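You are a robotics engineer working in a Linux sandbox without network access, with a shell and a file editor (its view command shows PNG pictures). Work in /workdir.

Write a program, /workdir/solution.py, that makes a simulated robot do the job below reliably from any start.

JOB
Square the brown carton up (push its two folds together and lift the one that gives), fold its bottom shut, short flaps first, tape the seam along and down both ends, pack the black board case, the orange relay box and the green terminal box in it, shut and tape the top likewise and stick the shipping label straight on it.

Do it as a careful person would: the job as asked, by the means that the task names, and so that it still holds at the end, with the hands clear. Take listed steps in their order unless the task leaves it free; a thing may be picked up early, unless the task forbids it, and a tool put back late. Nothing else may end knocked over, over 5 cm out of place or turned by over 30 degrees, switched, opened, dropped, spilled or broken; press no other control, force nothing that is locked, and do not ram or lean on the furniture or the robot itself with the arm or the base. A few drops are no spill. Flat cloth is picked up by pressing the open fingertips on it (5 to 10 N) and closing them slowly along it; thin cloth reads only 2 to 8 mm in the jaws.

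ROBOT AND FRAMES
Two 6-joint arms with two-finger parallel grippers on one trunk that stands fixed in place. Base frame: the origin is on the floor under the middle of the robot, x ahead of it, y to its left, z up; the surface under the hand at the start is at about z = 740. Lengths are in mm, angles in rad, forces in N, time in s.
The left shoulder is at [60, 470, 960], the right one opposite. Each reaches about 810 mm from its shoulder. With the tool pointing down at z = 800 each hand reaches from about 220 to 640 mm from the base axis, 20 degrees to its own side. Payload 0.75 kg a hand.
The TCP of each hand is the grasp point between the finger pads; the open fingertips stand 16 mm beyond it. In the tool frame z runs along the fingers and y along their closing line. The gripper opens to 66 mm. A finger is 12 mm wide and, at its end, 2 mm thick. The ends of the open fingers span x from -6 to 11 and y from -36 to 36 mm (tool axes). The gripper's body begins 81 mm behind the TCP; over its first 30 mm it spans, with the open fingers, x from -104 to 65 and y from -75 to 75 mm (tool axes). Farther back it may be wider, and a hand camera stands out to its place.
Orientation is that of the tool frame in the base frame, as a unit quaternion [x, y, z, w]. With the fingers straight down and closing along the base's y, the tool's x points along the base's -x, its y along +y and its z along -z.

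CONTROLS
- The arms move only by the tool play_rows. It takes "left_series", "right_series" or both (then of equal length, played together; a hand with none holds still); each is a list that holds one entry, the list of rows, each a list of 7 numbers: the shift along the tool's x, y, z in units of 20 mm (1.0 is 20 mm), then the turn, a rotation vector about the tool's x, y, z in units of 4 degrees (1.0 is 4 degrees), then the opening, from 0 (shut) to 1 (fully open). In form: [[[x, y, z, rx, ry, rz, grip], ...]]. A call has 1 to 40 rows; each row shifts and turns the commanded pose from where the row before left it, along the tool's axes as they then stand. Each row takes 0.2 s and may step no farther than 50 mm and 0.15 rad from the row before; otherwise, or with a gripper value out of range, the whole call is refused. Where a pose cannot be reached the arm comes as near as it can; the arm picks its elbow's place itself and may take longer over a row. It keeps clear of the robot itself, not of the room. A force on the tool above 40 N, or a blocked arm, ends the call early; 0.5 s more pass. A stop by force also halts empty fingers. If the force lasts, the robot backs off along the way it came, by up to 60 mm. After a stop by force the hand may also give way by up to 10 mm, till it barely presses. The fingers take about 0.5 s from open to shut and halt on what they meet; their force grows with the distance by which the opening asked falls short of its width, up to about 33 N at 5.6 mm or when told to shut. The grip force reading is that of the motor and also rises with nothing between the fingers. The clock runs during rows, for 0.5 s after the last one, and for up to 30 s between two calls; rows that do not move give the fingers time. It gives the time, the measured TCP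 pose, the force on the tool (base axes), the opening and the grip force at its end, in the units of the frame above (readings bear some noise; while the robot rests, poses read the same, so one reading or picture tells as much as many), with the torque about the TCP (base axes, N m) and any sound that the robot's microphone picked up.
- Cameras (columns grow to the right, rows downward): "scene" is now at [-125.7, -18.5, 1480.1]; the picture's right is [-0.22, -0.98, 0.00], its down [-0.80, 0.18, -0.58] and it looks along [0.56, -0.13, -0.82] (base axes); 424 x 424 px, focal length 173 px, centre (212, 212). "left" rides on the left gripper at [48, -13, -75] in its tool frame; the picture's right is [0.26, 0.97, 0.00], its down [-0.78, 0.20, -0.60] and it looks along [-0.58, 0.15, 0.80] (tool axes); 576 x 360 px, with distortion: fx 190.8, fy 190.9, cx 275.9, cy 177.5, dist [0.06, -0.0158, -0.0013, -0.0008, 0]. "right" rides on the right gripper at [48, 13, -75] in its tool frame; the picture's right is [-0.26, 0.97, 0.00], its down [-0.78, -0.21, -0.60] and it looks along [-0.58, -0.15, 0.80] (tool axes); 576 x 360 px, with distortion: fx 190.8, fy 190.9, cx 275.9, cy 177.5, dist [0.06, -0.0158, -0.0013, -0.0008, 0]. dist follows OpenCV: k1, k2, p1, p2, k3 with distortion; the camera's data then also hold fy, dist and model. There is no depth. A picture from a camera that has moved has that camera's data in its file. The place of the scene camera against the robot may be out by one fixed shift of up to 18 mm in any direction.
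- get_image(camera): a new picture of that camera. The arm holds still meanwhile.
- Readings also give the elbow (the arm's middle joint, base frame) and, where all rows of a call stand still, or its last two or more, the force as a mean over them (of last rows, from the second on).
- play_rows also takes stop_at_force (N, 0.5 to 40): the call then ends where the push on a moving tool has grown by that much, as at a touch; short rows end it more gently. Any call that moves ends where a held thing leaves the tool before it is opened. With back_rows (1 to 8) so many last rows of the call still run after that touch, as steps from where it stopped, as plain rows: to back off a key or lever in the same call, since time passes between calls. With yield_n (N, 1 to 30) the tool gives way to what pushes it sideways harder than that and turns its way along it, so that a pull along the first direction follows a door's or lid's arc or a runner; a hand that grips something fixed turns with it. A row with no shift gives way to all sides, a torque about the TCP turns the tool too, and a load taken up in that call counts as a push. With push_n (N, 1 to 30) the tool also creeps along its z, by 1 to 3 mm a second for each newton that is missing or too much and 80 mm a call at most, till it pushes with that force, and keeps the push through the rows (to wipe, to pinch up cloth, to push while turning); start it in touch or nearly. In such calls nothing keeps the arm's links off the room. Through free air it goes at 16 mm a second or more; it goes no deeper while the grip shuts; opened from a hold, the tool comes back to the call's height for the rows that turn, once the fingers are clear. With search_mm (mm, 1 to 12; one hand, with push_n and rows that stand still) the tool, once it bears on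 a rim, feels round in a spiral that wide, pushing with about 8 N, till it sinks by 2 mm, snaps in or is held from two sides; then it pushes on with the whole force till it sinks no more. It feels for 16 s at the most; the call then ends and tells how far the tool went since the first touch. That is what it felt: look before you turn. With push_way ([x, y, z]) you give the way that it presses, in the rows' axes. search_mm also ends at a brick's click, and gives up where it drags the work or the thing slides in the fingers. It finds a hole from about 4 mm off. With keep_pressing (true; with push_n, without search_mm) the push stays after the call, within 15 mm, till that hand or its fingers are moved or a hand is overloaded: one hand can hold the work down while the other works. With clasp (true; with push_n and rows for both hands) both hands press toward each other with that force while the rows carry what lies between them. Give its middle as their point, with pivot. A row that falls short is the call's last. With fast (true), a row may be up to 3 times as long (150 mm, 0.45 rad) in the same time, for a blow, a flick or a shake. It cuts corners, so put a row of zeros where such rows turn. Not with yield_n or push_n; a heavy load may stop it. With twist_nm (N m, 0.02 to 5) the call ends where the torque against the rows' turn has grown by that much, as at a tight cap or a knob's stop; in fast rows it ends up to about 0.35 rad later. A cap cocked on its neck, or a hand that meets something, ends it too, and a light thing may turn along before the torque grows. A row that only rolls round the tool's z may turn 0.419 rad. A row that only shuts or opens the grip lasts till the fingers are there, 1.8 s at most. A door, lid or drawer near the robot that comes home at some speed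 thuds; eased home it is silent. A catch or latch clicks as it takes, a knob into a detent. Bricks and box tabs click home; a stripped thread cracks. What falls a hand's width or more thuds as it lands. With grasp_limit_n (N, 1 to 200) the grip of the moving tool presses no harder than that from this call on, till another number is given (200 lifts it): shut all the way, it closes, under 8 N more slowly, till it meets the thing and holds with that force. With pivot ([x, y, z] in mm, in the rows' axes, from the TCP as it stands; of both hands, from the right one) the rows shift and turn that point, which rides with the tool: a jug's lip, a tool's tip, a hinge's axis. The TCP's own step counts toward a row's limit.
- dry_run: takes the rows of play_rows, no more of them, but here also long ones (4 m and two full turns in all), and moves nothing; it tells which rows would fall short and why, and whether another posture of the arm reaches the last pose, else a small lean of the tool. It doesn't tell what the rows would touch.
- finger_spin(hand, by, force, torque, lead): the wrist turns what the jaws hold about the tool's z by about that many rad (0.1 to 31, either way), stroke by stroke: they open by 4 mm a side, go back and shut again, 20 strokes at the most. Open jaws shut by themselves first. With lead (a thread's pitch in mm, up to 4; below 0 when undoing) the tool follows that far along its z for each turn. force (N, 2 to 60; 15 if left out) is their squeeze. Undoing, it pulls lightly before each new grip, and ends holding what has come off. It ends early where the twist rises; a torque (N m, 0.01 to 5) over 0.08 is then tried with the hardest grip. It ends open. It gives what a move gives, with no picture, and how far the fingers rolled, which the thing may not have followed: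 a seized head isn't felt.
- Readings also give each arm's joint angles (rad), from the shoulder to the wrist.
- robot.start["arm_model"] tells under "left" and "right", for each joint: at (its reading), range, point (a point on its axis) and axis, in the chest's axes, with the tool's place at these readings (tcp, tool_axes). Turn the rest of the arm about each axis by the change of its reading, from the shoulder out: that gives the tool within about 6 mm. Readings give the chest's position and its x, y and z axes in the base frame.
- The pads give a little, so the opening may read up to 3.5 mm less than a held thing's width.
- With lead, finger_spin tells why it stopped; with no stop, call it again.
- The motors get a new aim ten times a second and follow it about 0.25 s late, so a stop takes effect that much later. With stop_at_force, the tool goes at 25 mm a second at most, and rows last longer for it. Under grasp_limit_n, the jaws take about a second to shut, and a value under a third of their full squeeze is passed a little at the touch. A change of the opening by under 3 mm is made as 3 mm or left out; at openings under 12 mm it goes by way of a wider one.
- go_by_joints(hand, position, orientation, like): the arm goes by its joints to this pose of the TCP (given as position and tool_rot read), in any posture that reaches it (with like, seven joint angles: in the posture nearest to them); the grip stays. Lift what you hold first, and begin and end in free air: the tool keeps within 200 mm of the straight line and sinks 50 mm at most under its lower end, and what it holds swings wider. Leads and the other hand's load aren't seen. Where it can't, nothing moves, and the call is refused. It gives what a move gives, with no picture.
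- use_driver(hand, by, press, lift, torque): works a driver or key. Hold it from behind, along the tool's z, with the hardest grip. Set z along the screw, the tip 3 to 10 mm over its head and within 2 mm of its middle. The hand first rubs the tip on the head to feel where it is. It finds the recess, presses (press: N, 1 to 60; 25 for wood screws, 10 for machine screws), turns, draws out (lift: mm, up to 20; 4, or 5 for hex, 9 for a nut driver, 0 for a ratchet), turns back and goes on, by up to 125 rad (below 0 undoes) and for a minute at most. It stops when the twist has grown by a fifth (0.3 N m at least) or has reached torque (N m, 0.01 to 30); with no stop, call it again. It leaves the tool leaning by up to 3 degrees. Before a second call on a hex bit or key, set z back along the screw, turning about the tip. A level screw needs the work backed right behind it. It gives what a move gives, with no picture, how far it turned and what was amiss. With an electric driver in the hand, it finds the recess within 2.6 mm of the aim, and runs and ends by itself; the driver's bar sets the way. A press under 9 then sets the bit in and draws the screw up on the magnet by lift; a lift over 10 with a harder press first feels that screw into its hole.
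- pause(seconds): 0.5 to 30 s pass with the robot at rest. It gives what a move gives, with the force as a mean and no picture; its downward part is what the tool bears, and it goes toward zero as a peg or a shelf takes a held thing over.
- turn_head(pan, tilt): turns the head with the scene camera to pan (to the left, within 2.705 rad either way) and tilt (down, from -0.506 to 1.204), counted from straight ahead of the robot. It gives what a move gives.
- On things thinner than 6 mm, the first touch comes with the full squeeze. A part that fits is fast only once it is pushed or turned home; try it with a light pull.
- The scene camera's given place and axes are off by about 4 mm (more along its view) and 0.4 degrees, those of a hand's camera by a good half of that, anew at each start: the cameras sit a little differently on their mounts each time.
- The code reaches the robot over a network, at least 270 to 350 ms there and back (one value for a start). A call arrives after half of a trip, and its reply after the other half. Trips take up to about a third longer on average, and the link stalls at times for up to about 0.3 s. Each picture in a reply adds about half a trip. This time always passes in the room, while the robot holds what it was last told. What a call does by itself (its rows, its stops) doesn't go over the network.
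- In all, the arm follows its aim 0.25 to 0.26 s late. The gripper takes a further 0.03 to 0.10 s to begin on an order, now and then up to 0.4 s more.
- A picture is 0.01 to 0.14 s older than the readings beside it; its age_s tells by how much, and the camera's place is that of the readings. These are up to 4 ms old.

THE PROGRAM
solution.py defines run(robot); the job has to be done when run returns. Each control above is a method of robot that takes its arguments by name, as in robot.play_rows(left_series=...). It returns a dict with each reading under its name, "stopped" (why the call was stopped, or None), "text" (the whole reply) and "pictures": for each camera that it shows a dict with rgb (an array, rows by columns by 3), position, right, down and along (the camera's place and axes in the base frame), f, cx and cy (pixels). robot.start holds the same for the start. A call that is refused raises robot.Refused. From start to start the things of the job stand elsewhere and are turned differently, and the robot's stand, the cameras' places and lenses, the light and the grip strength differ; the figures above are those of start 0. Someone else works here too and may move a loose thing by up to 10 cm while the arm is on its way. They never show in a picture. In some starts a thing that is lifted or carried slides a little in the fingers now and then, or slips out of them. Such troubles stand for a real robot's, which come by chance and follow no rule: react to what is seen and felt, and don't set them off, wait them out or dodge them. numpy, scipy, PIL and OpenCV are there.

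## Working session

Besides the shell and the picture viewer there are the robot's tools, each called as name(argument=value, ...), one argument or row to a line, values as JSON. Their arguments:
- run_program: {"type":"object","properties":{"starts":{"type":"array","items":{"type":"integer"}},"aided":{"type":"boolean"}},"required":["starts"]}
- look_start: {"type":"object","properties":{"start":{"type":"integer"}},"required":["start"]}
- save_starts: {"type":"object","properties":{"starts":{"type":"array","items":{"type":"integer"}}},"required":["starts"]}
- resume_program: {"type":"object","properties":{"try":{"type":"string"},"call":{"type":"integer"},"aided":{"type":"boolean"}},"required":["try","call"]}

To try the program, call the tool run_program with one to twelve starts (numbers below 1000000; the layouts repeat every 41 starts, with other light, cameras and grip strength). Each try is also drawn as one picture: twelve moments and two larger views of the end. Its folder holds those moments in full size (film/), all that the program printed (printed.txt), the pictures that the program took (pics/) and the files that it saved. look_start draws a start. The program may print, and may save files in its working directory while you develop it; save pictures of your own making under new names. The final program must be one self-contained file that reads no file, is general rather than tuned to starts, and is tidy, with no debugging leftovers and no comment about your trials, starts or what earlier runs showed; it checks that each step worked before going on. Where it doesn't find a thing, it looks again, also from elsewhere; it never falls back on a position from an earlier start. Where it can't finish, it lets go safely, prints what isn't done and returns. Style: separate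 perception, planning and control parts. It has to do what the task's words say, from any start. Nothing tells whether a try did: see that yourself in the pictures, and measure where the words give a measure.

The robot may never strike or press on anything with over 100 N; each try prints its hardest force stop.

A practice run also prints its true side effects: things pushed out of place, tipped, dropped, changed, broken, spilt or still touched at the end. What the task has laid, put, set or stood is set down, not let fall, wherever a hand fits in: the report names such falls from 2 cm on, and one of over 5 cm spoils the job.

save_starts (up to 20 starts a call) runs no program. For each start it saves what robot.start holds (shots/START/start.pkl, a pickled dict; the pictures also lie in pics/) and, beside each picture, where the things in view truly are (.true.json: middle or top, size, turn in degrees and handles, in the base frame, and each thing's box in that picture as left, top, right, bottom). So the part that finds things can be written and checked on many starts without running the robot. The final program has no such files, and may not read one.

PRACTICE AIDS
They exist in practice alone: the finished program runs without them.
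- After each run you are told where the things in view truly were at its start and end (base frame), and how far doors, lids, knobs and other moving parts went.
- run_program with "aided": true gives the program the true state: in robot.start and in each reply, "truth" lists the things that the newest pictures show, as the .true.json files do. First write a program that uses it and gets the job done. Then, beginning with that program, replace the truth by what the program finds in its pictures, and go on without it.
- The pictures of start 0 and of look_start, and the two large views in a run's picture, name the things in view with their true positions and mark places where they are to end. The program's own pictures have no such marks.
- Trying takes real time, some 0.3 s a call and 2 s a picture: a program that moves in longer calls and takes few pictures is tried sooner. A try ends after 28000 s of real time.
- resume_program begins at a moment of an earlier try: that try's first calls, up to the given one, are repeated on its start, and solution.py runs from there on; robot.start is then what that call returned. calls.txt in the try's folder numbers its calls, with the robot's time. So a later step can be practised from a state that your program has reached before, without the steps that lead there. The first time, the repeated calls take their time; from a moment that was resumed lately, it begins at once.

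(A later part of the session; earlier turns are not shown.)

```bash
cd /workdir && cat src/control.py src/dev.py src/replay.py mk lg lgg
```

```text
# ---------------------------------------------------------------- control
OPEN = 66.0                                    # the gripper's widest opening
SAG = np.radians(vec(0, 0.15, 0.125, 0.42, 0.1, 0))         # rad a joint gives per N m of the arm's weight
DRAG = np.radians(vec(0.09, 0.15, 0.35, 0.18, 0.2, 0.22))   # rad a joint trails its aim, by friction
LOAD_DRAG = np.radians(vec(0, 0.088, 0, 0, 0, 0))           # and that much more per N m
GIVE = np.radians(vec(0.75, 0.22, 0.14, 0.55, 0.3, 0))      # rad a joint gives per N m of a push
JOINT_PACE = vec(16, 16, 14, 9, 9, 8)                       # rows per rad


class Trouble(Exception):
    """A step did not work."""


class Arm:
    """One arm: where it truly is, and what must be commanded to bring it to a true pose."""

    def __init__(self, hand, reading):
        self.hand = hand
        self.zero = np.zeros(6)        # true joint angles less the read ones
        self.mount = Pose()            # the hand camera's true pose in the frame given for it
        self.trim = np.zeros(6)        # learnt rest of the tracking error
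        self.heading = np.zeros(6)     # the way each joint last went
        self.push = np.zeros(3)        # the force that the fingertips are to push with
        self.read(reading)
        self.opening = min(OPEN, self.gap)
        self.goal = self.q
        self.aim = Pose(self.pose_read.p + vec(1, 0, 7.5), axes(-Z, x=self.pose_read.R[:, 0]))

    def read(self, reading):
        self.q_read = np.delete(np.array(reading[self.hand + "_joint angles"], float), 2)
        self.pose_read = Pose(reading[self.hand + "_position"],
                              Rotation.from_quat(reading[self.hand + "_tool_rot"]).as_matrix())
        self.gap = reading[self.hand + "_finger_gap"]
        self.force = np.array(reading[self.hand + "_wrist_force"], float)

    def calibrate(self, zero, mount):
        self.goal = self.goal + zero - self.zero
        self.zero, self.mount = zero, mount

    @property
    def q(self):
        return self.q_read + self.zero

    @property
    def pose(self):
        return tool_pose(self.hand, self.q)

    @property
    def target(self):
        return tool_pose(self.hand, self.goal)

    def command(self, q, push):
        """Take q as the next goal, pushing with that force there, and give the pose to command for it."""
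        self.heading = np.clip(self.heading + (q - self.goal) / np.radians(0.15), -1, 1)
        self.goal, self.push = q, push
        torques = weight_torques(self.hand, q)
        lead = (DRAG + LOAD_DRAG * np.abs(torques)) * self.heading - SAG * torques - self.trim
        lead += GIVE * joint_torques(self.hand, q, [(5, self.target @ (12 * Z), push)])
        return tool_pose(self.hand, q - self.zero + lead)

    def learn(self):
        """Take the present miss into the trim, so that the next command makes it good."""
        miss = self.q - self.goal
        large = np.abs(miss) > np.radians(0.07)
        self.trim = np.clip(self.trim + miss * large, -0.06, 0.06)
        self.heading = np.where(large, -np.sign(miss), self.heading)

    def resume(self):
        """After a stop the robot aims where it stands."""
        self.aim, self.goal = self.pose_read, self.q
        self.heading, self.push = np.zeros(6), np.zeros(3)


class Rig:
    """The robot: both arms and the cameras."""

    def __init__(self, robot):
        self.robot = robot
        self.arms = {hand: Arm(hand, robot.start) for hand in HANDS}
        self.left, self.right = self.arms["left"], self.arms["right"]

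    def call(self, name, **arguments):
        reply = getattr(self.robot, name)(**arguments)
        if "left_position" in reply:
            for arm in self.arms.values():
                arm.read(reply)
        return reply

    def play(self, paths, rest=0, ease=True, **options):
        """Run equally long lists of (joint angles, opening, push), a row each. Gives False if stopped on the way."""
        aims = {hand: [(self.arms[hand].command(q, push), opening) for q, opening, push in path]
                for hand, path in paths.items()}
        rows = {hand: [] for hand in paths}
        steps = list(zip(*aims.values()))
        for step in steps:
            gaps = [self.arms[hand].aim.gap(pose) for hand, (pose, _) in zip(aims, step)]
            size = max(max(mm / 48, degrees / 8.2) for mm, degrees in gaps)
            shares = [1 / left for left in range(int(size) + 1, 0, -1)]
            if ease and step is steps[-1] and size > 0.03:
                shares[-1:] = [0.55, 0.67, 1]
            for hand, (pose, opening) in zip(aims, step):
                arm = self.arms[hand]
                for share in shares:
                    via = arm.aim.toward(pose, share)
                    shift = arm.aim.inv() @ via
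                    rows[hand].append(np.r_[shift.p / 20, rotvec(shift.R) / np.radians(4), opening / OPEN].tolist())
                    arm.aim, arm.opening = via, opening
        for hand in rows:
            rows[hand] += [[0.0] * 6 + [self.arms[hand].opening / OPEN]] * rest
        for first in range(0, len(rows[hand]), 40):
            reply = self.call("play_rows", **{hand + "_series": [rows[hand][first:first + 40]] for hand in rows},
                              **options)
            if reply["stopped"] or "short by" in reply["text"]:
                for hand in rows:
                    self.arms[hand].resume()
                return False
        return True

    def move(self, left=None, right=None, pace=20, turn=5, rest=0, **options):
        """Go in straight lines through waypoints, at most pace mm and turn degrees a row.

        A waypoint is a pose, an opening, a force to push with, or a tuple of these; what it leaves out stays."""
        ways = {hand: way if isinstance(way, list) else [way]
                for hand, way in zip(HANDS, (left, right)) if way is not None}
        now = {hand: (self.arms[hand].goal, self.arms[hand].opening, self.arms[hand].push) for hand in ways}
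        paths = {hand: [] for hand in ways}
        for i in range(max(map(len, ways.values()))):
            ends, size = {}, 0
            for hand, way in ways.items():
                q, opening, push = now[hand]
                start = pose = tool_pose(hand, q)
                point = way[min(i, len(way) - 1)]
                for item in point if isinstance(point, tuple) else (point,):
                    if isinstance(item, Pose):
                        pose = item
                    elif np.ndim(item):
                        push = item
                    else:
                        opening = float(np.clip(item, 0, OPEN))
                mm, degrees = start.gap(pose)
                size = max(size, mm / pace, degrees / turn, np.linalg.norm(push - now[hand][2]) / 3)
                ends[hand] = (start, pose, opening, push)
            count = int(size - 1e-3) + 1
            for hand, (start, pose, opening, push) in ends.items():
                q, _, before = now[hand]
                for share in np.arange(1, count + 1) / count:
                    q = solve_arm(hand, start.toward(pose, share), q)
                    if joint_room(q) < 0:
                        raise Trouble("the %s arm cannot reach %s" % (hand, pose.p.round()))
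                    paths[hand].append((q, opening, before + share * (push - before)))
                now[hand] = paths[hand][-1]
        return self.play(paths, rest, **options)

    def swing(self, left=None, right=None, rest=0):
        """Go by the joints through lists of joint angles."""
        paths = {}
        for hand, way in zip(HANDS, (left, right)):
            if way is not None:
                arm, paths[hand] = self.arms[hand], []
                for a, b in zip([arm.goal] + way, way):
                    count = int(np.abs((b - a) * JOINT_PACE).max()) + 1
                    paths[hand] += [(a + (b - a) * k / count, arm.opening, np.zeros(3)) for k in range(1, count + 1)]
        length = max(map(len, paths.values()))
        return self.play({hand: path + path[-1:] * (length - len(path)) for hand, path in paths.items()}, rest)

    def settle(self, *hands, within=1.5):
        """Make good what the soft joints fall short of the goal; only in free air."""
        for _ in range(3):
            gaps = {hand: self.arms[hand].pose.gap(self.arms[hand].target) for hand in hands}
            off = [self.arms[hand] for hand, (mm, degrees) in gaps.items() if mm > within or degrees > within / 2]
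            if not off:
                break
            for arm in off:
                arm.learn()
            self.play({arm.hand: [(arm.goal, arm.opening, arm.push)] for arm in off})

    def look(self, camera):
        picture = self.call("get_image", camera=camera)["pictures"][camera]
        return View(picture, self.arms.get(camera))
import json, pickle, os, time, glob
np.set_printoptions(precision=1,suppress=True,linewidth=200)
LOG=open('log.txt','w'); RECF=open('recs.pkl','wb')
def log(*a): print(*a,file=LOG,flush=True)
I_=lambda v:'('+' '.join('%.0f'%x for x in v)+')'
_Rig=Rig
class Rig(_Rig):
    quiet=False
    def __init__(s,robot):
        s.T={}; s.said={}; s.last=robot.start; s.seen=set(); s.note(robot.start); s.tag=''; _Rig.__init__(s,robot)
    @property
    def n(s): return s.robot.n
    def note(s,r):
        for t in r.get('truth') or []: s.T[t['name']]=t
        s.seen={t['name'] for t in r.get('truth') or []}
    def state(s):
        o=''
        for n in sorted(s.seen):
            t=s.T[n]
            if 'now' in t and n not in('brown carton back wall','brown carton right wall') and abs(t['now']-s.said.get(n,0))>(.7 if 'wall' in n else 1.5): s.said[n]=t['now']; o+=' '+''.join(w[0] for w in n.split()[2:-1]).upper()+('w=%.1f' if 'wall' in n else '=%.0f')%t['now']
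        for n in ('brown carton','blue tape gun'):
            if n in s.seen:
                t=s.T[n]; d=' |%s %s y%d t%s'%(n.split()[-1],I_(t['centre']),t['yaw'],t.get('tilt'))
                v=np.r_[t['centre'],t['yaw'],t.get('tilt',0)]
                if np.abs(v-s.said.get(n,0)).max()>1.5 and not (n=='blue tape gun' and 20<s.right.gap<24): o+=d; s.said[n]=v
        return o
    def call(s,name,**kw):
        r=_Rig.call(s,name,**kw); s.note(r)
        if name=='get_image':
            c=kw['camera']; rec=dict(n=s.n,cam=c,tag=s.tag,pic=r['pictures'][c],truth=r.get('truth'),last={k:v for k,v in s.last.items() if k not in ('pictures','truth','text')})
            if c!='scene': a=s.arms[c]; rec['cal']=(a.zero,a.mount.p,a.mount.R)
            rec['q']={h:a.q for h,a in s.arms.items()}
            pickle.dump(rec,RECF); RECF.flush(); s.tag=''
            if not s.quiet: log('#%d pic'%s.n,c,rec['tag'])
            return r
        s.last=r
        extra=[l for l in r['text'].split('\n') if not l.startswith(('time_s','left_','right_','chest','head','left joints','right joints','stops so far','stopped in'))]
        o='#%d'%s.n
        for h,a in s.arms.items():
            if h+'_series' in kw or kw.get('hand')==h:
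                m=a.pose; o+=' %s%s e%s%.0f F%s'%(h[0].upper(),I_(m.p),I_(m.p-a.target.p),m.gap(a.target)[1],I_(a.force))+(' g%.1f'%a.gap if 0.3<a.gap<65 else '')
        if not s.quiet or extra or r['stopped']: log(o,s.state(),*[e[:200] for e in extra],(r['stopped'] or '')[:70])
        return r
    strict=True
    def play(s,*a,**k):
        ok=_Rig.play(s,*a,**k)
        if not ok and s.strict and 'stop_at_force' not in k and s.n>s.robot.call: raise Trouble('stopped')
        return ok
    def pic(s,*cams,tag=''):
        for c in cams: s.tag=tag; v=s.look(c)
        return v
    def travel(s,h,pose,blocks=(),skin=None,margin=25,rest=0):
        a=s.arms[h]; q=pose if isinstance(pose,np.ndarray) else posture(h,pose); o=s.arms['left' if h=='right' else 'right']
        if joint_room(q)<0: raise Trouble('unreachable %s %s %s'%(h,pose.p,q))
        return s.swing(**{h:find_route(h,a.goal,q,hand_points(a.opening) if skin is None else skin,[BENCH_BLOCK,PLATE_BLOCK,*arm_blocks(o.hand,o.goal),*blocks],margin)},rest=rest)
def look_pose(h,eye,target,down): return Pose(eye,axes(np.asarray(target,float)-eye,y=down))@CAMERA[h].inv()
def tip(p,z,x=None,y=None,at=(2,0,16)):
    R=axes(z,x=x,y=y); return Pose(p-R@vec(*at),R)
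def carton_true(b):
    """frame inside the front wall (x to right fold, y to top flaps, z inward) and opening angle"""
    T=b.T; c=vec(*T['brown carton']['centre']); A=[];Bv=[]
    for n,v in (('front bottom flap',-X),('front top flap',X),('back bottom flap',X),('back top flap',-X),('left wall',-Y),('back wall',-Y)):
        n='brown carton '+n
        if n in b.seen: A.append(v); Bv.append(T[n]['axis'])
    R=Rotation.align_vectors(Bv,A)[0].as_matrix()
    return Pose(c+1.6*R[:,2],R),T['brown carton left wall']['now']
def box_true(b):
    F,th=carton_true(b); return Pose(F@vec(75*np.cos(np.radians(th)),0,75*np.sin(np.radians(th))),F.R),th
def gun_true(b,guess):
    from scipy.optimize import least_squares
    t=b.T['blue tape gun']; c=vec(*t['centre']); h=vec(*t['handles'][0])-c
    def f(w):
        R=from_rotvec(w)@guess
        return np.r_[R@vec(-93.7,-16.4,0)-h,(np.degrees(np.arccos(np.clip(R[2,2],-1,1)))-t['tilt'])*1.5,w*.3]
    return Pose(c,from_rotvec(least_squares(f,np.zeros(3)).x)@guess)
PARK=vec(-.1,-.55,1.5,0,1.5,0)
HIGH=[block((200,-1500,600),(1100,600,820)),block((620,-500,700),(900,100,1010))]
def calibrate(b,cache=True):
    key='/workdir/cal/%s.pkl'%'_'.join('%.0f'%x for x in b.robot.start['left_position']+b.robot.start['right_position'])
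    if cache and os.path.exists(key):
        p=pickle.load(open(key,'rb'))
        for h,o in (('left',3),('right',15)): b.arms[h].calibrate(p[o:o+6],small_pose(p[o+6:o+12]))
        return p
    b.quiet=True
    b.swing(left=[PARK],right=[PARK]); flat=find_flat_carton(b.look('scene')); views=[]
    for h in HANDS:
        for q in calibration_postures(h,b.arms[h].goal,Pose((*flat[:2],743.2),rot(Z,flat[2])),HIGH+[PLATE_BLOCK]):
            b.travel(h,q,HIGH,margin=45,rest=1); views.append(b.look(h))
        b.travel(h,PARK,HIGH,margin=45)
    t=time.time(); p,doubt,agree,parts=calibrate_arms(views,flat)
    log('flat',flat,p[:3],b.T.get('brown carton'),agree,time.time()-t)
    for h,o in (('left',3),('right',15)): log(h,np.degrees(p[o:o+6]).round(2).tolist(),p[o+6:o+12].round(2).tolist(),'sd',np.degrees(doubt[o:o+6]).round(2).tolist(),doubt[o+6:o+9]); b.arms[h].calibrate(*parts[h])
    try: pickle.dump(p,open(key,'wb'))
    except OSError as e: log(e)
    b.quiet=False
    return p
def felt(a):
    """force the arm exerts, from the joints' give"""
    J=np.array([joint_torques(a.hand,a.goal,[(5,a.target@(12*Z),e)]) for e in np.eye(3)]).T
    A=GIVE[:,None]*J; w=1/np.array([.1,.2,.2,.3,.3,1])
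    return a.push+np.linalg.lstsq(A*w[:,None],(a.goal-a.q)*w,rcond=None)[0]
def carton_blocks(F,th=90): return Carton(F@Pose((75*np.cos(np.radians(th)),0,75*np.sin(np.radians(th))),rot(X,90)),th).blocks()
def true_carton(b,d,flipped=False,show=True):
    B,th=box_true(b); g=lambda e,ss:[b.T.get('brown carton %s %s flap'%(s,e),{}).get('now',0) for s in ss]
    K=B.shifted(d)@Pose(R=rot(X,90))
    if flipped: ss=('back','right','front','left'); c=Carton(K@Pose(R=rot(X,180)),180-th,g('top',ss),g('bottom',ss))
    else: ss=('front','right','back','left'); c=Carton(K,th,g('bottom',ss),g('top',ss))
    if show: log('carton',c.pose.p,np.degrees(rotvec(c.pose.R)),'%.1f'%c.angle,c.upper,c.lower)
    return c
def level(c,z):
    return c.at(Pose((*c.pose.p[:2],z),axes(Z,x=c.pose.R[:,0])))
def peek(b,h,points,eye,blocks,tag=''):
    a=b.arms[h]; o=b.arms['left' if h=='right' else 'right']
    q=viewpoint(h,a.goal,np.atleast_2d(points),eye,[BENCH_BLOCK,PLATE_BLOCK,*arm_blocks(o.hand,o.goal),*blocks],a.opening)
    if q is None: return log('no viewpoint')
    try: b.travel(h,q,blocks,rest=1)
    except Trouble as e: return log(e)
    return b.pic(h,tag=tag)
def dry(b): return globals().get('DRY') and b.robot.n>=b.robot.call
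import pickle, glob, os, json
class Replay:
    """dev only: records replies; replays the first calls of an earlier try"""
    def __init__(s,robot,run=None,call=0):
        s.robot=robot; s.n=0; s.call=call; s.old=[]; s.out=open('calls.pkl','wb') if robot is not None else open(os.devnull,'wb')
        s.Refused=robot.Refused if robot is not None else RuntimeError
        if run:
            f=open(glob.glob('/workdir/runs/%s*/calls.pkl'%run)[0],'rb')
            try:
                while len(s.old)<=call: s.old.append(pickle.load(f))
            except EOFError: pass
            s.start=s.old[0][2]
        else: s.start=robot.start
        pickle.dump(('start',{},s.start),s.out); s.out.flush(); s.warned=False
    def __getattr__(s,name):
        def f(**kw):
            if s.n<s.call:
                if s.n+1>=len(s.old): raise SystemExit('end of record')
                n0,k0,r=s.old[s.n+1]
                if n0!=name: raise SystemExit('replay: call %d is %s, was %s'%(s.n+1,name,n0))
                if not s.warned and name=='play_rows':
                    for k in kw:
                        if k.endswith('series') and (k not in k0 or np.shape(kw[k])!=np.shape(k0[k]) or np.abs(np.array(kw[k])-k0[k]).max()>.02): print('replay differs from call',s.n+1); s.warned=True; break
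                kw=k0
            elif s.robot is None: raise SystemExit('end of record')
            else: r=getattr(s.robot,name)(**kw)
            s.n+=1; pickle.dump((name,kw,r),s.out); s.out.flush()
            return r
        return f
#!/bin/bash
# mk exp.py [run call]
cd /workdir; (for f in $(cat src/ORDER) replay dev; do cat src/$f.py; echo; echo; done; cat "$1"; echo; echo "_run=run"; if [ -n "$2" ]; then echo "def run(robot): _run(Replay(robot,'$2',$3))"; else echo "def run(robot): _run(Replay(robot))"; fi) > solution.py; python3 -m py_compile solution.py; date +%T
#!/bin/bash
# lg [from-call] [run]
cd /workdir; date +%T; if [ -n "$2" ]; then d=$(ls -d runs/$2* | tail -1); else d=$(ls -d runs/* | sort -t/ -k2 -n | tail -1); fi; echo $d
awk -v n=${1:-0} '/^#[0-9]+/{split($1,a,"#"); if(a[2]+0>=n) on=1} on||n==0' $d/log.txt | sed 's/ Rw=[0-9.]*//; s/  */ /g' | cut -c1-170; tail -5 $d/printed.txt
#!/bin/bash
/workdir/lg $1 $2 | awk '/^ grip/{printf " %s",$0;next}{printf "\n%s",$0}' | sed 's/grip//; s/roller//; s/|gun ([-0-9 ]*) y[-0-9]* t[0-9]*//; s/ g21.8//' | grep -v ' pic '
```

```bash
cd /workdir && cat exp/sq.py exp/gun.py exp/e27.py
```

```text
def square(b,C,shift=40,pics=False,top=143,hold=0):
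    """C: frame on the table under the front wall's middle"""
    v=C.R[:,1]; S=C.R[:,0]
    def L(s,z,til=25): return tip(C@vec(s,0,z),rot(v,-til)@-Z,x=-v)
    def fork(s,z,t=30,g=66):
        R=axes(rot(v,t)@-Z,x=-v); side=1 if R[2,1]<0 else -1
        return Pose(C@vec(s,0,z)-R@vec(2,side*g/2,16),R)
    def P(*c):
        if pics: b.pic(*c)
    b.travel('left',L(-125,70),HIGH[1:]); b.travel('right',fork(280,80),HIGH[1:])
    b.move(left=(L(-122,14),0),right=(fork(272,20),66),pace=12)
    b.move(left=L(-120,3),right=fork(270,9),pace=4); b.settle('left','right')
    b.move(left=L(-112,3),right=fork(260,9),pace=4)
    b.move(left=18*S,right=-18*S)
    def at(th,f,down=0):
        a=np.radians(th); sh=np.interp(th,[15,75],[0,shift]); k=vec(110+150*np.cos(a),3.2+150*np.sin(a)); d=C.R@unit(vec(k[0]+110,0,k[1]))
        back=np.interp(th,[85,110,145],[0,90,160])
        return (L(-112+sh-back-np.interp(th,[30,85],[0,3]),np.interp(th,[20,60,90,120],[3,5,5,30]),np.interp(th,[40,80],[25,38])),f*S*np.interp(th,[75,90],[1,0])),(fork(k[0]+sh,k[1]),-f*d-down*Z)
    for grp in (((8,18,0),),((15,16,0),),((25,12,0),),((35,8,0),(45,6,0),(60,5,0)),((75,5,0),(85,5,3),(95,4,5),(105,4,3),(115,4,2)),[(t,4,1) for t in np.linspace(120,top,4)]):
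        w=[at(*g) for g in grp]; b.move(left=[x[0] for x in w],right=[x[1] for x in w],pace=10)
    for k in range(hold): b.call('pause',seconds=5)
    P('scene')
    b.move(right=[at(t,f)[1] for t,f in zip(np.linspace(top-8,top-56,5),(3,2,1,0,0))],pace=8)
    b.move(left=L(-220,90,38),right=fork(150+shift,190),pace=15)
    P('scene')
def clasp(G,t,gap=0,push=0,op=40):
    """G: x along the clasp, y closing axis, z the side the hands lean to; origin between the contacts"""
    o={}
    for h in HANDS:
        n=-SENSE[h]*G.R[:,0]; R=axes(n*np.cos(np.radians(t))-G.R[:,2]*np.sin(np.radians(t)),x=-G.R[:,2])
        lead=vec(2-6*np.tanh(t/8),0,16)
        o[h]=(Pose(G.p-n*(113.2+gap)-R@lead,R),op,push*n)
    return o
def ways(l): return {h:[x[h] for x in l] for h in HANDS}
def standup(b,B,spot):
    G=B@Pose((0,0,35))
    c=clasp(G,25,35)
    b.move(**{h:(c[h][0].shifted(30*Z),40) for h in HANDS}); b.move(**c); b.settle(*HANDS)
    b.move(**clasp(G,25),pace=6); b.move(**clasp(G,25,0,6))
    end=Pose((*spot[:2],740+124),rot(Z,spot[2])@rot(X,-90))
    def at(u,t,up):
        P=B.toward(end,u); a=np.radians(90*u); P.p[2]=740+up+124*np.sin(a)+78.2*np.cos(a); return clasp(P@Pose((0,0,35)),t,0,6)
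    b.move(**at(0,25,12),pace=6)
    for us in ((.1,.2,.3,.4,.5),(.6,.7,.8,.9,1)): b.move(**ways([at(u,25-45*u,12) for u in us]),pace=12); b.pic('scene')
    b.move(**at(1,-20,0),pace=4)
    G=end@Pose((0,0,35)); b.move(**clasp(G,-20)); b.move(**clasp(G,-20,30),pace=8)
    return end
def truebox(b,d):
    B,th=box_true(b); log('box',B.p+d,np.degrees(rotvec(B.R@rot(Z,90))),th); return B.shifted(d)
def standup2(b,B,spot,th,let=True):
    """B box frame lying; right hand pinches the back bottom flap"""
    a=np.radians(-52); z=vec(np.sin(a),np.cos(a),0); grip=Pose(vec(25+75*np.cos(np.radians(th)),-124+17,75*np.sin(np.radians(th))+1.6)-16*z,axes(z,x=-Y))
    P=B@grip
    end=Pose((*spot[:2],740+124),rot(Z,spot[2])@rot(X,-90))
    def at(u,up):
        Q=B.toward(end,u); a=np.radians(90*u); Q.p[2]=740+up+124*np.sin(a)+78.2*np.cos(a)
        sag=(48*np.cos(a)+75*np.sin(a))/75*(6 if spot[0]==375 else 1)*min(1,up/12)
        return Q@grip.turned(rot(X,-sag),vec(0,-48,76.6))
    pre=P.shifted(-20*B.R[:,1]).backed(20)
    room,path=follow('right',[pre,P]+[at(u,20) for u in np.linspace(0,1,5)]); log(room,path[0])
    b.move(left=b.left.target.shifted(vec(0,80,60)),right=30)
    b.travel('right',path[0],carton_blocks(B@Pose((0,0,-75)),th)+HIGH,margin=30); b.settle('right'); b.pic('right')
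    b.move(right=P,pace=8); b.settle('right'); b.move(right=0,rest=3)
    b.move(right=at(0,20),pace=6)
    for us in ((.1,.2,.3,.4,.5),(.6,.7,.8,.9,1)): b.move(right=[at(u,20) for u in us],pace=12); b.pic('scene')
    b.move(right=[at(1,12),at(1,0)],pace=4)
    if not let: return end
    b.move(right=30,rest=2); b.move(right=b.right.target.shifted(50*Z),pace=10)
    return end
def touch(c,side,fold,r,s,R,M=1.):
    """shut fingertips on the outside of a flap"""
    F=c.flap(side,fold); n=F.R[:,2]; k=R.T@n
    corner=vec(2+6*np.tanh(4*k[0]),2*np.tanh(4*k[1]),16)
    m=M*(0.52 if side%2==0 else 0.35)*np.clip(fold/12,0,1)
    return Pose(F@vec(s,r,-1.6)-R@corner,R),n*m/r*1000
def pinch(c,side,s,lean,depth=17):
    F=c.flap(side,c.upper[side]); z=F.R@vec(-np.sin(np.radians(lean)),-np.cos(np.radians(lean)),0)
    return Pose(F@vec(s,76-depth,0)-16*z,axes(z,x=-Z))
def short_flap(b,c,h,side,s,down=5):
    o='left' if h=='right' else 'right'; n=c.wall(side).R[:,2]; c=Carton(c.pose,90,c.upper)
    R=lambda t:axes(n*np.sin(np.radians(t))-Z*np.cos(np.radians(t)),x=-n)
    P=lambda f,r,t,M=1:touch(c,side,f,r,s,R(t),M)
    b.move(**{h:0}); b.travel(h,P(-22,62,45)[0],c.blocks()+HIGH); b.settle(h)
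    for grp in (((0,62,45),(12,62,45),(30,62,45)),((45,60,45),(60,56,44)),((75,52,43),(90,48,42)),((100,46,42),(112,45,42)),((95,48,42,.2),(80,52,42,0),(55,62,42,0))):
        w=[P(*g) for g in grp]; b.move(**{h:w,o:[-f*vec(1,1,0)-down*Z for _,f in w]},pace=8)
    b.move(**{h:b.arms[h].target.backed(60)})
def long_flaps(b,c,sides,steps):
    def P(h,f,r,t,M=1):
        side=sides[h]; n=c.wall(side).R[:,2]; u=c.pose.R[:,0]; u=u*np.sign(u@(c.pose.p-SHOULDER[h]))
        z=n*np.tan(np.radians(t))+u*np.tan(np.radians(35))-Z
        return touch(c,side,f,r,0,axes(z,y=np.cross(z,-u)),M)
    for h in HANDS: b.move(**{h:0}); b.travel(h,P(h,-20,62,30)[0],c.blocks()+HIGH); b.settle(h)
    for grp in steps: b.move(**{h:[P(h,*g) for g in grp] for h in HANDS},pace=8)
def shut_flaps(b,c,d,z=864,flipped=False):
    tc=lambda:level(true_carton(b,d,flipped),z)
    c=Carton(c.pose,90,c.upper)
    def R(side,t): n=c.wall(side).R[:,2]; return axes(n*np.sin(np.radians(t))-Z*np.cos(np.radians(t)),x=-n)
    H=lambda w:[-f*vec(1,1,0)-4*Z for _,f in w]
    def L(f,r,M=.8):
        P,F=touch(c,LEFT,f,r,76.6,R(LEFT,48),M); return P,F
    b.move(left=50); b.travel('left',L(-22,62)[0],c.blocks()+HIGH); b.settle('left')
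    for grp in (((0,62,1),(12,62,1),(30,62,1)),((45,60),(60,58)),((80,52,.7),(97,48,.6))):
        w=[L(*g) for g in grp]; b.move(left=w,right=H(w),pace=8)
    b.move(left=0,right=np.zeros(3),rest=2); b.pic('left')
    b.move(right=30,rest=1); b.move(right=b.right.target.backed(50)); tc()
    P=lambda f,r,M=.8:touch(c,RIGHT,f,r,np.interp(f,[20,70],[-15,10]),R(RIGHT,45),M)
    b.move(right=0); b.travel('right',P(-22,62)[0],c.blocks()+HIGH); b.settle('right')
    for grp in (((0,62,1),(12,62,1),(30,62,1)),((45,60),(60,58)),((80,52,.7),(97,50,.6))):
        w=[P(*g) for g in grp]; b.move(right=w,left=[f-3*Z for f in H(w)],pace=8)
    b.pic('scene')
    G=c.flap(BACK,0).inv()@b.left.target
    roll=lambda f:(c.flap(BACK,f)@G,-7*Z)
    b.move(left=[roll(f) for f in (10,20,30,38)],turn=3)
    b.move(right=(b.right.target.backed(90),np.zeros(3)),pace=12)
    c=Carton(tc().pose,90,(0,90,38,90)); u=-c.pose.R[:,0]; n=c.wall(FRONT).R[:,2]
    def Fr(f,r,t,M=.8):
        z=n*np.tan(np.radians(t))+u*np.tan(np.radians(40))-Z
        return touch(c,FRONT,f,r,-35,axes(z,y=np.cross(z,-u)),M)
    b.travel('right',Fr(-20,62,25)[0],c.blocks()+HIGH); b.settle('right')
    for grp in (((0,62,25,1),(12,62,25,1),(30,62,25,1)),((45,60,22),(60,58,18)),((75,55,12),(90,52,8))):
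        w=[Fr(*g) for g in grp]; b.move(right=w,left=[f-3*Z for f in H(w)],pace=8)
    b.move(right=-15*Z,left=(roll(28)[0],np.zeros(3))); b.pic('scene')
    b.move(left=30,rest=1); b.move(left=b.left.target.backed(80),pace=12)
    c=Carton(tc().pose,90,(90,90,20,90))
    def Bk(f,M=.8):
        r=np.interp(f,[20,45,70,90],[60,55,48,42.6]); F=c.flap(BACK,f); Rr=R(LEFT,45)
        P=Pose(F@vec(-55,r,-1.6)-34*c.pose.R[:,1]-Rr@vec(8,0,16),Rr)
        return P,F.R[:,2]*M*.52/r*1000*np.clip((f-15)/25,0,1)
    b.move(left=66); b.travel('left',Bk(5)[0].shifted(40*Z),c.blocks()+HIGH,margin=15); b.move(left=Bk(5),pace=10); b.settle('left')
    for grp in ((20,35,50),(65,80,90)):
        w=[Bk(f) for f in grp]; b.move(left=w,right=[-f*vec(1,1,0)*.5-15*Z for _,f in w],pace=8)
    b.move(left=-22*Z,right=-5*Z); b.move(right=(b.right.target.backed(90),np.zeros(3)),pace=12)
    b.pic('scene','right'); return tc()
ROLLER=vec(141,-50,0); GRIP=Pose((-55,-17,-9),axes(-Z,x=X)); GW=5.5*Z
def gun_at(p,u,P):
    a=np.radians(P); x=-(np.cos(a)*u+np.sin(a)*Z); y=-(np.sin(a)*u-np.cos(a)*Z); R=np.column_stack([x,y,np.cross(x,y)])
    return Pose(p-R@ROLLER,R)
HELD=GRIP
def inhand(b,d,H=GRIP,c=None):
    if dry(b): return H
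    t=b.T['blue tape gun']; G0=b.right.pose@HELD.inv(); h=G0.R.T@(vec(*t['handles'][0])-t['centre']); h0=vec(-93.7,-16.4,0)
    w=np.cross(unit(h0),unit(h)); G=Pose(t['centre']+d,G0.R@from_rotvec(w)); h=G.inv()@b.right.pose
    log('   grip',h.p,np.degrees(w)[1:],*(('roller',(c.pose.inv()@(G@ROLLER))-48*Z) if c else ()))
    return h
def tilted(G,a,up=0):
    return (G.turned(rot(G.R@X,a),G@vec(141,-62,-29))@GRIP).shifted(up*Z)
def take_gun(b,G,d,blocks):
    P=G@GRIP; P=P.turned(rot(G.R@X,6),P.p)
    q=solve_arm('right',P.backed(70),vec(0,0,0,-3,-.7,0)); log(np.degrees(q),np.degrees(solve_arm('right',P,q)))
    b.move(right=44); b.travel('right',q,blocks); log(np.degrees(b.right.q)); b.settle('right'); b.pic('right')
    b.move(right=P.backed(8),pace=10); b.settle('right'); b.move(right=P,pace=5); b.move(right=0,rest=3); inhand(b,d)
    b.move(right=[(tilted(G,a),3*Z) for a in (15,30,45,60)],turn=4); inhand(b,d); log(np.degrees(b.right.goal))
    P=tilted(G,60,20); b.move(right=(P.turned(rot(Z,-10),P.p),GW),pace=10); inhand(b,d); b.pic('right')
def gun_blocks(G): return [(G@p,h) for p,h in (block((-157,-29,-16),(-30,-5,16)),block((-40,-48,-29),(90,66,29)),block((90,-63,-29),(154,20,29)))]
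def put_gun(b,G,d):
    P=tilted(G,60,20); b.move(right=[gun_at(vec(540,-600,840),rot(Z,140)@X,25)@HELD,P.turned(rot(Z,-10),P.p),P]); b.settle('right'); inhand(b,d)
    b.move(right=(tilted(G,60),3*Z),pace=5); b.move(right=[tilted(G,a) for a in (45,30,15)]+[(tilted(G,5.5),0*Z)],turn=4); inhand(b,d)
    b.move(right=44,rest=2); b.move(right=b.right.target.backed(70),pace=12)
def tape_ways(c,H):
    u=-c.pose.R[:,0]; T=c.pose@(49.6*Z)
    W=lambda s,z,P,N=0,D=0,a=0:(gun_at(T+s*u+z*Z,u,P)@H,GW+rot(np.cross(Z,u),a)@(D*u-N*Z))
    def arc(end,a,P,N,off):
        s,k=np.sin(np.radians(a)),np.cos(np.radians(a)); return W(end*113.2+(13-off)*s,13*k,P,N,1.5,a)
    w={}
    w['near']=[W(-200,-20,85),W(-150,-64,88)]
    w['touch']=[W(-128,-60,92),W(-104,-60,92,6,0,-90)]
    w['up']=[W(-104,-48,92,6,2,-90),W(-104,-4,94,6,2,-90)]
    w['corner']=[W(-104,6,98,5,2,-70),W(-102,12,104,5,2,-35),W(-98,13,106,7,3)]
    w['half']=[W(-80,13,106,9,4),W(20,13,106,9,4)]
    w['rest']=[W(96,13,106,9,4),W(106,12,98,8,4)]
    w['over']=[W(111,8,78,7,3,25),W(113,2,55,6,3,55),W(114,-8,34,6,3,85)]
    w['down']=[W(114,-25,30,6,3,90),W(114,-52,30,6,3,90)]
    w['cut']=[W(135,-60,38),W(190,-66,70),W(240,-50,88)]
    return w
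def steady(c,x=-90,y=60,tilt=50,side=40,roll=0):
    lean=c.pose.R@rot(Z,-side)@-X; z=-(np.sin(np.radians(tilt))*lean+np.cos(np.radians(tilt))*Z)
    R=axes(z,x=-Z)@rot(Z,roll); k=R.T@-Z
    return Pose(c.pose@vec(x,y,49.6)-R@vec(2+6*np.tanh(4*k[0]),2*np.tanh(4*k[1]),16),R)
def roller_at(c,H,s,z,P,F=(0,0),lead=0):
    """F: push along u and up"""
    u=-c.pose.R[:,0]; T=c.pose@(49.6*Z); p=gun_at(T+s*u+z*Z,u,P)@H
    return p.turned(rot(np.cross(Z,u),-lead),p.p),GW+F[0]*u+F[1]*Z
def tape_first(b,c,d,H,N=8):
    W=lambda *a:roller_at(c,H,*a); u=-c.pose.R[:,0]
    def go(*w,pace=6,hold=0):
        b.move(right=list(w),left=[-22*Z-hold*(x[1]@u)*u for x in w],pace=pace,turn=3); inhand(b,d,H,c)
    go(W(-127,-8,142),W(-124,-10,142,(N,-.3*N),2),hold=1); go(W(-124,-16,142,(N,-.43*N),2),W(-124,-35,142,(N,-.43*N),2),hold=1); go(W(-124,-62,142,(N,-.43*N),2),hold=1)
    go(W(-136,-55,142),W(-136,5,125),W(-128,24,110),W(-104,22,98)); H=inhand(b,d,H,c)
    go(W(-104,13,98,(0,-3),-1),W(-104,10,98,(0,-11),-2)); go(W(-90,10,104,(3,-11))); go(W(5,10,104,(3,-11)))
    return H
def tape_rest(b,c,d,H,N=8):
    W=lambda *a:roller_at(c,H,*a); u=-c.pose.R[:,0]
    def go(*w,pace=6,hold=0):
        b.move(right=list(w),left=[-18*Z-hold*(x[1]@u)*u for x in w],pace=pace,turn=3); inhand(b,d,H,c)
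    go(W(100,10,104,(3,-11)),hold=1); go(W(102,20,100),W(125,20,70),W(136,5,40),W(136,-10,28)); b.settle('right'); H=inhand(b,d,H,c); b.pic('left')
    go(W(127,-10,28),W(124,-12,28,(-N,-.3*N),-2),hold=1); go(W(124,-18,28,(-N,-.43*N),-2),W(124,-35,28,(-N,-.43*N),-2),hold=1); go(W(124,-62,28,(-N,-.43*N),-2),hold=1); b.pic('left')
    go(W(135,-58,40)); go(W(190,-60,70),W(240,-50,88),pace=8); b.pic('left')
    return H
def tape(b,c,d,z,flipped=False):
    H=inhand(b,d,GRIP,c); W=lambda *a:roller_at(c,H,*a)
    b.move(right=[gun_at(vec(540,-600,840),rot(Z,140)@X,25)@H,W(-220,10,100),W(-150,-8,142)]); H=inhand(b,d,H,c); b.move(right=W(-140,-8,142)); b.settle('right'); b.pic('scene')
    H=tape_first(b,c,d,H); b.pic('left','scene')
    if not dry(b) and b.right.pose.gap(b.right.target)[0]>18: raise Trouble('caught')
    b.move(left=(b.left.target.backed(15),0*Z),pace=8); b.move(left=b.left.target.backed(60))
    c=level(true_carton(b,d,flipped),z)
    S=steady(c,-95,62,58,42,0); room,path=follow('left',[S.shifted(30*Z),S])
    b.move(left=0); b.travel('left',path[0],c.blocks()+gun_blocks(b.right.target@H.inv())+HIGH,margin=20); b.settle('left')
    b.move(left=S,pace=6); b.move(left=-18*Z)
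    H=tape_rest(b,c,d,H)
    b.move(right=[W(200,50,80),W(100,70,85)])
    b.move(left=(b.left.target.backed(15),0*Z),pace=8); b.move(left=b.left.target.backed(60))
    b.move(right=[W(0,90,90),W(-200,60,90)]); b.pic('scene')
    return H
exec(open('/workdir/exp/sq.py').read())
exec(open('/workdir/exp/gun.py').read())
SPOT=Pose((380,-150,864),rot(Z,-65))
def part1(b):
    p=calibrate(b); b.swing(left=[PARK],right=[PARK])
    d=np.r_[p[:2]-b.T['brown carton']['centre'][:2],0]; s17=p[0]>400
    square(b,Pose((*p[:2],740),rot(Z,p[2])),pics=True,top=143 if s17 else 135,hold=0 if s17 else 3)
    B=truebox(b,d); standup2(b,B,(385,-118,-81),85,False)
    c=level(true_carton(b,d),864); c=c.at(c.pose.shifted(c.pose.R[:,0]*9)); M=SPOT.shifted(vec(5,-8,0))@c.pose.inv(); P=b.right.target
    b.move(right=[P.shifted(20*Z),(M@P).shifted(20*Z),(M@P).shifted(4*Z)],pace=6,turn=2)
    if dry(b): globals()["true_carton"]=lambda *a,**k:Carton(SPOT.shifted(vec(5,-8,0)))
    c=level(true_carton(b,d),864); c=c.at(c.pose.shifted(c.pose.R[:,0]*9))
    c=shut_flaps(b,c,d)
    t=b.T['blue tape gun']; G=Pose(t['centre'],rot(Z,t['yaw'])).shifted(d)
    take_gun(b,G,d,c.blocks()+HIGH)
    tape(b,c,d,864)
    c=level(true_carton(b,d),864); blocks=c.blocks()+HIGH+gun_blocks(b.right.target@HELD.inv())
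    b.move(left=66); peek(b,'left',c.pose@np.array([(-113,0,50),(-113,0,-50)]),c.pose@vec(-230,0,60),blocks)
    b.move(right=roller_at(c,GRIP,-330,60,90))
    put_gun(b,G,d)
    peek(b,'right',c.pose@np.array([(113,0,50),(113,0,-50)]),c.pose@vec(240,0,60),c.blocks()+HIGH)
    return c,d,G
def run(robot):
    b=Rig(robot); part1(b)
```

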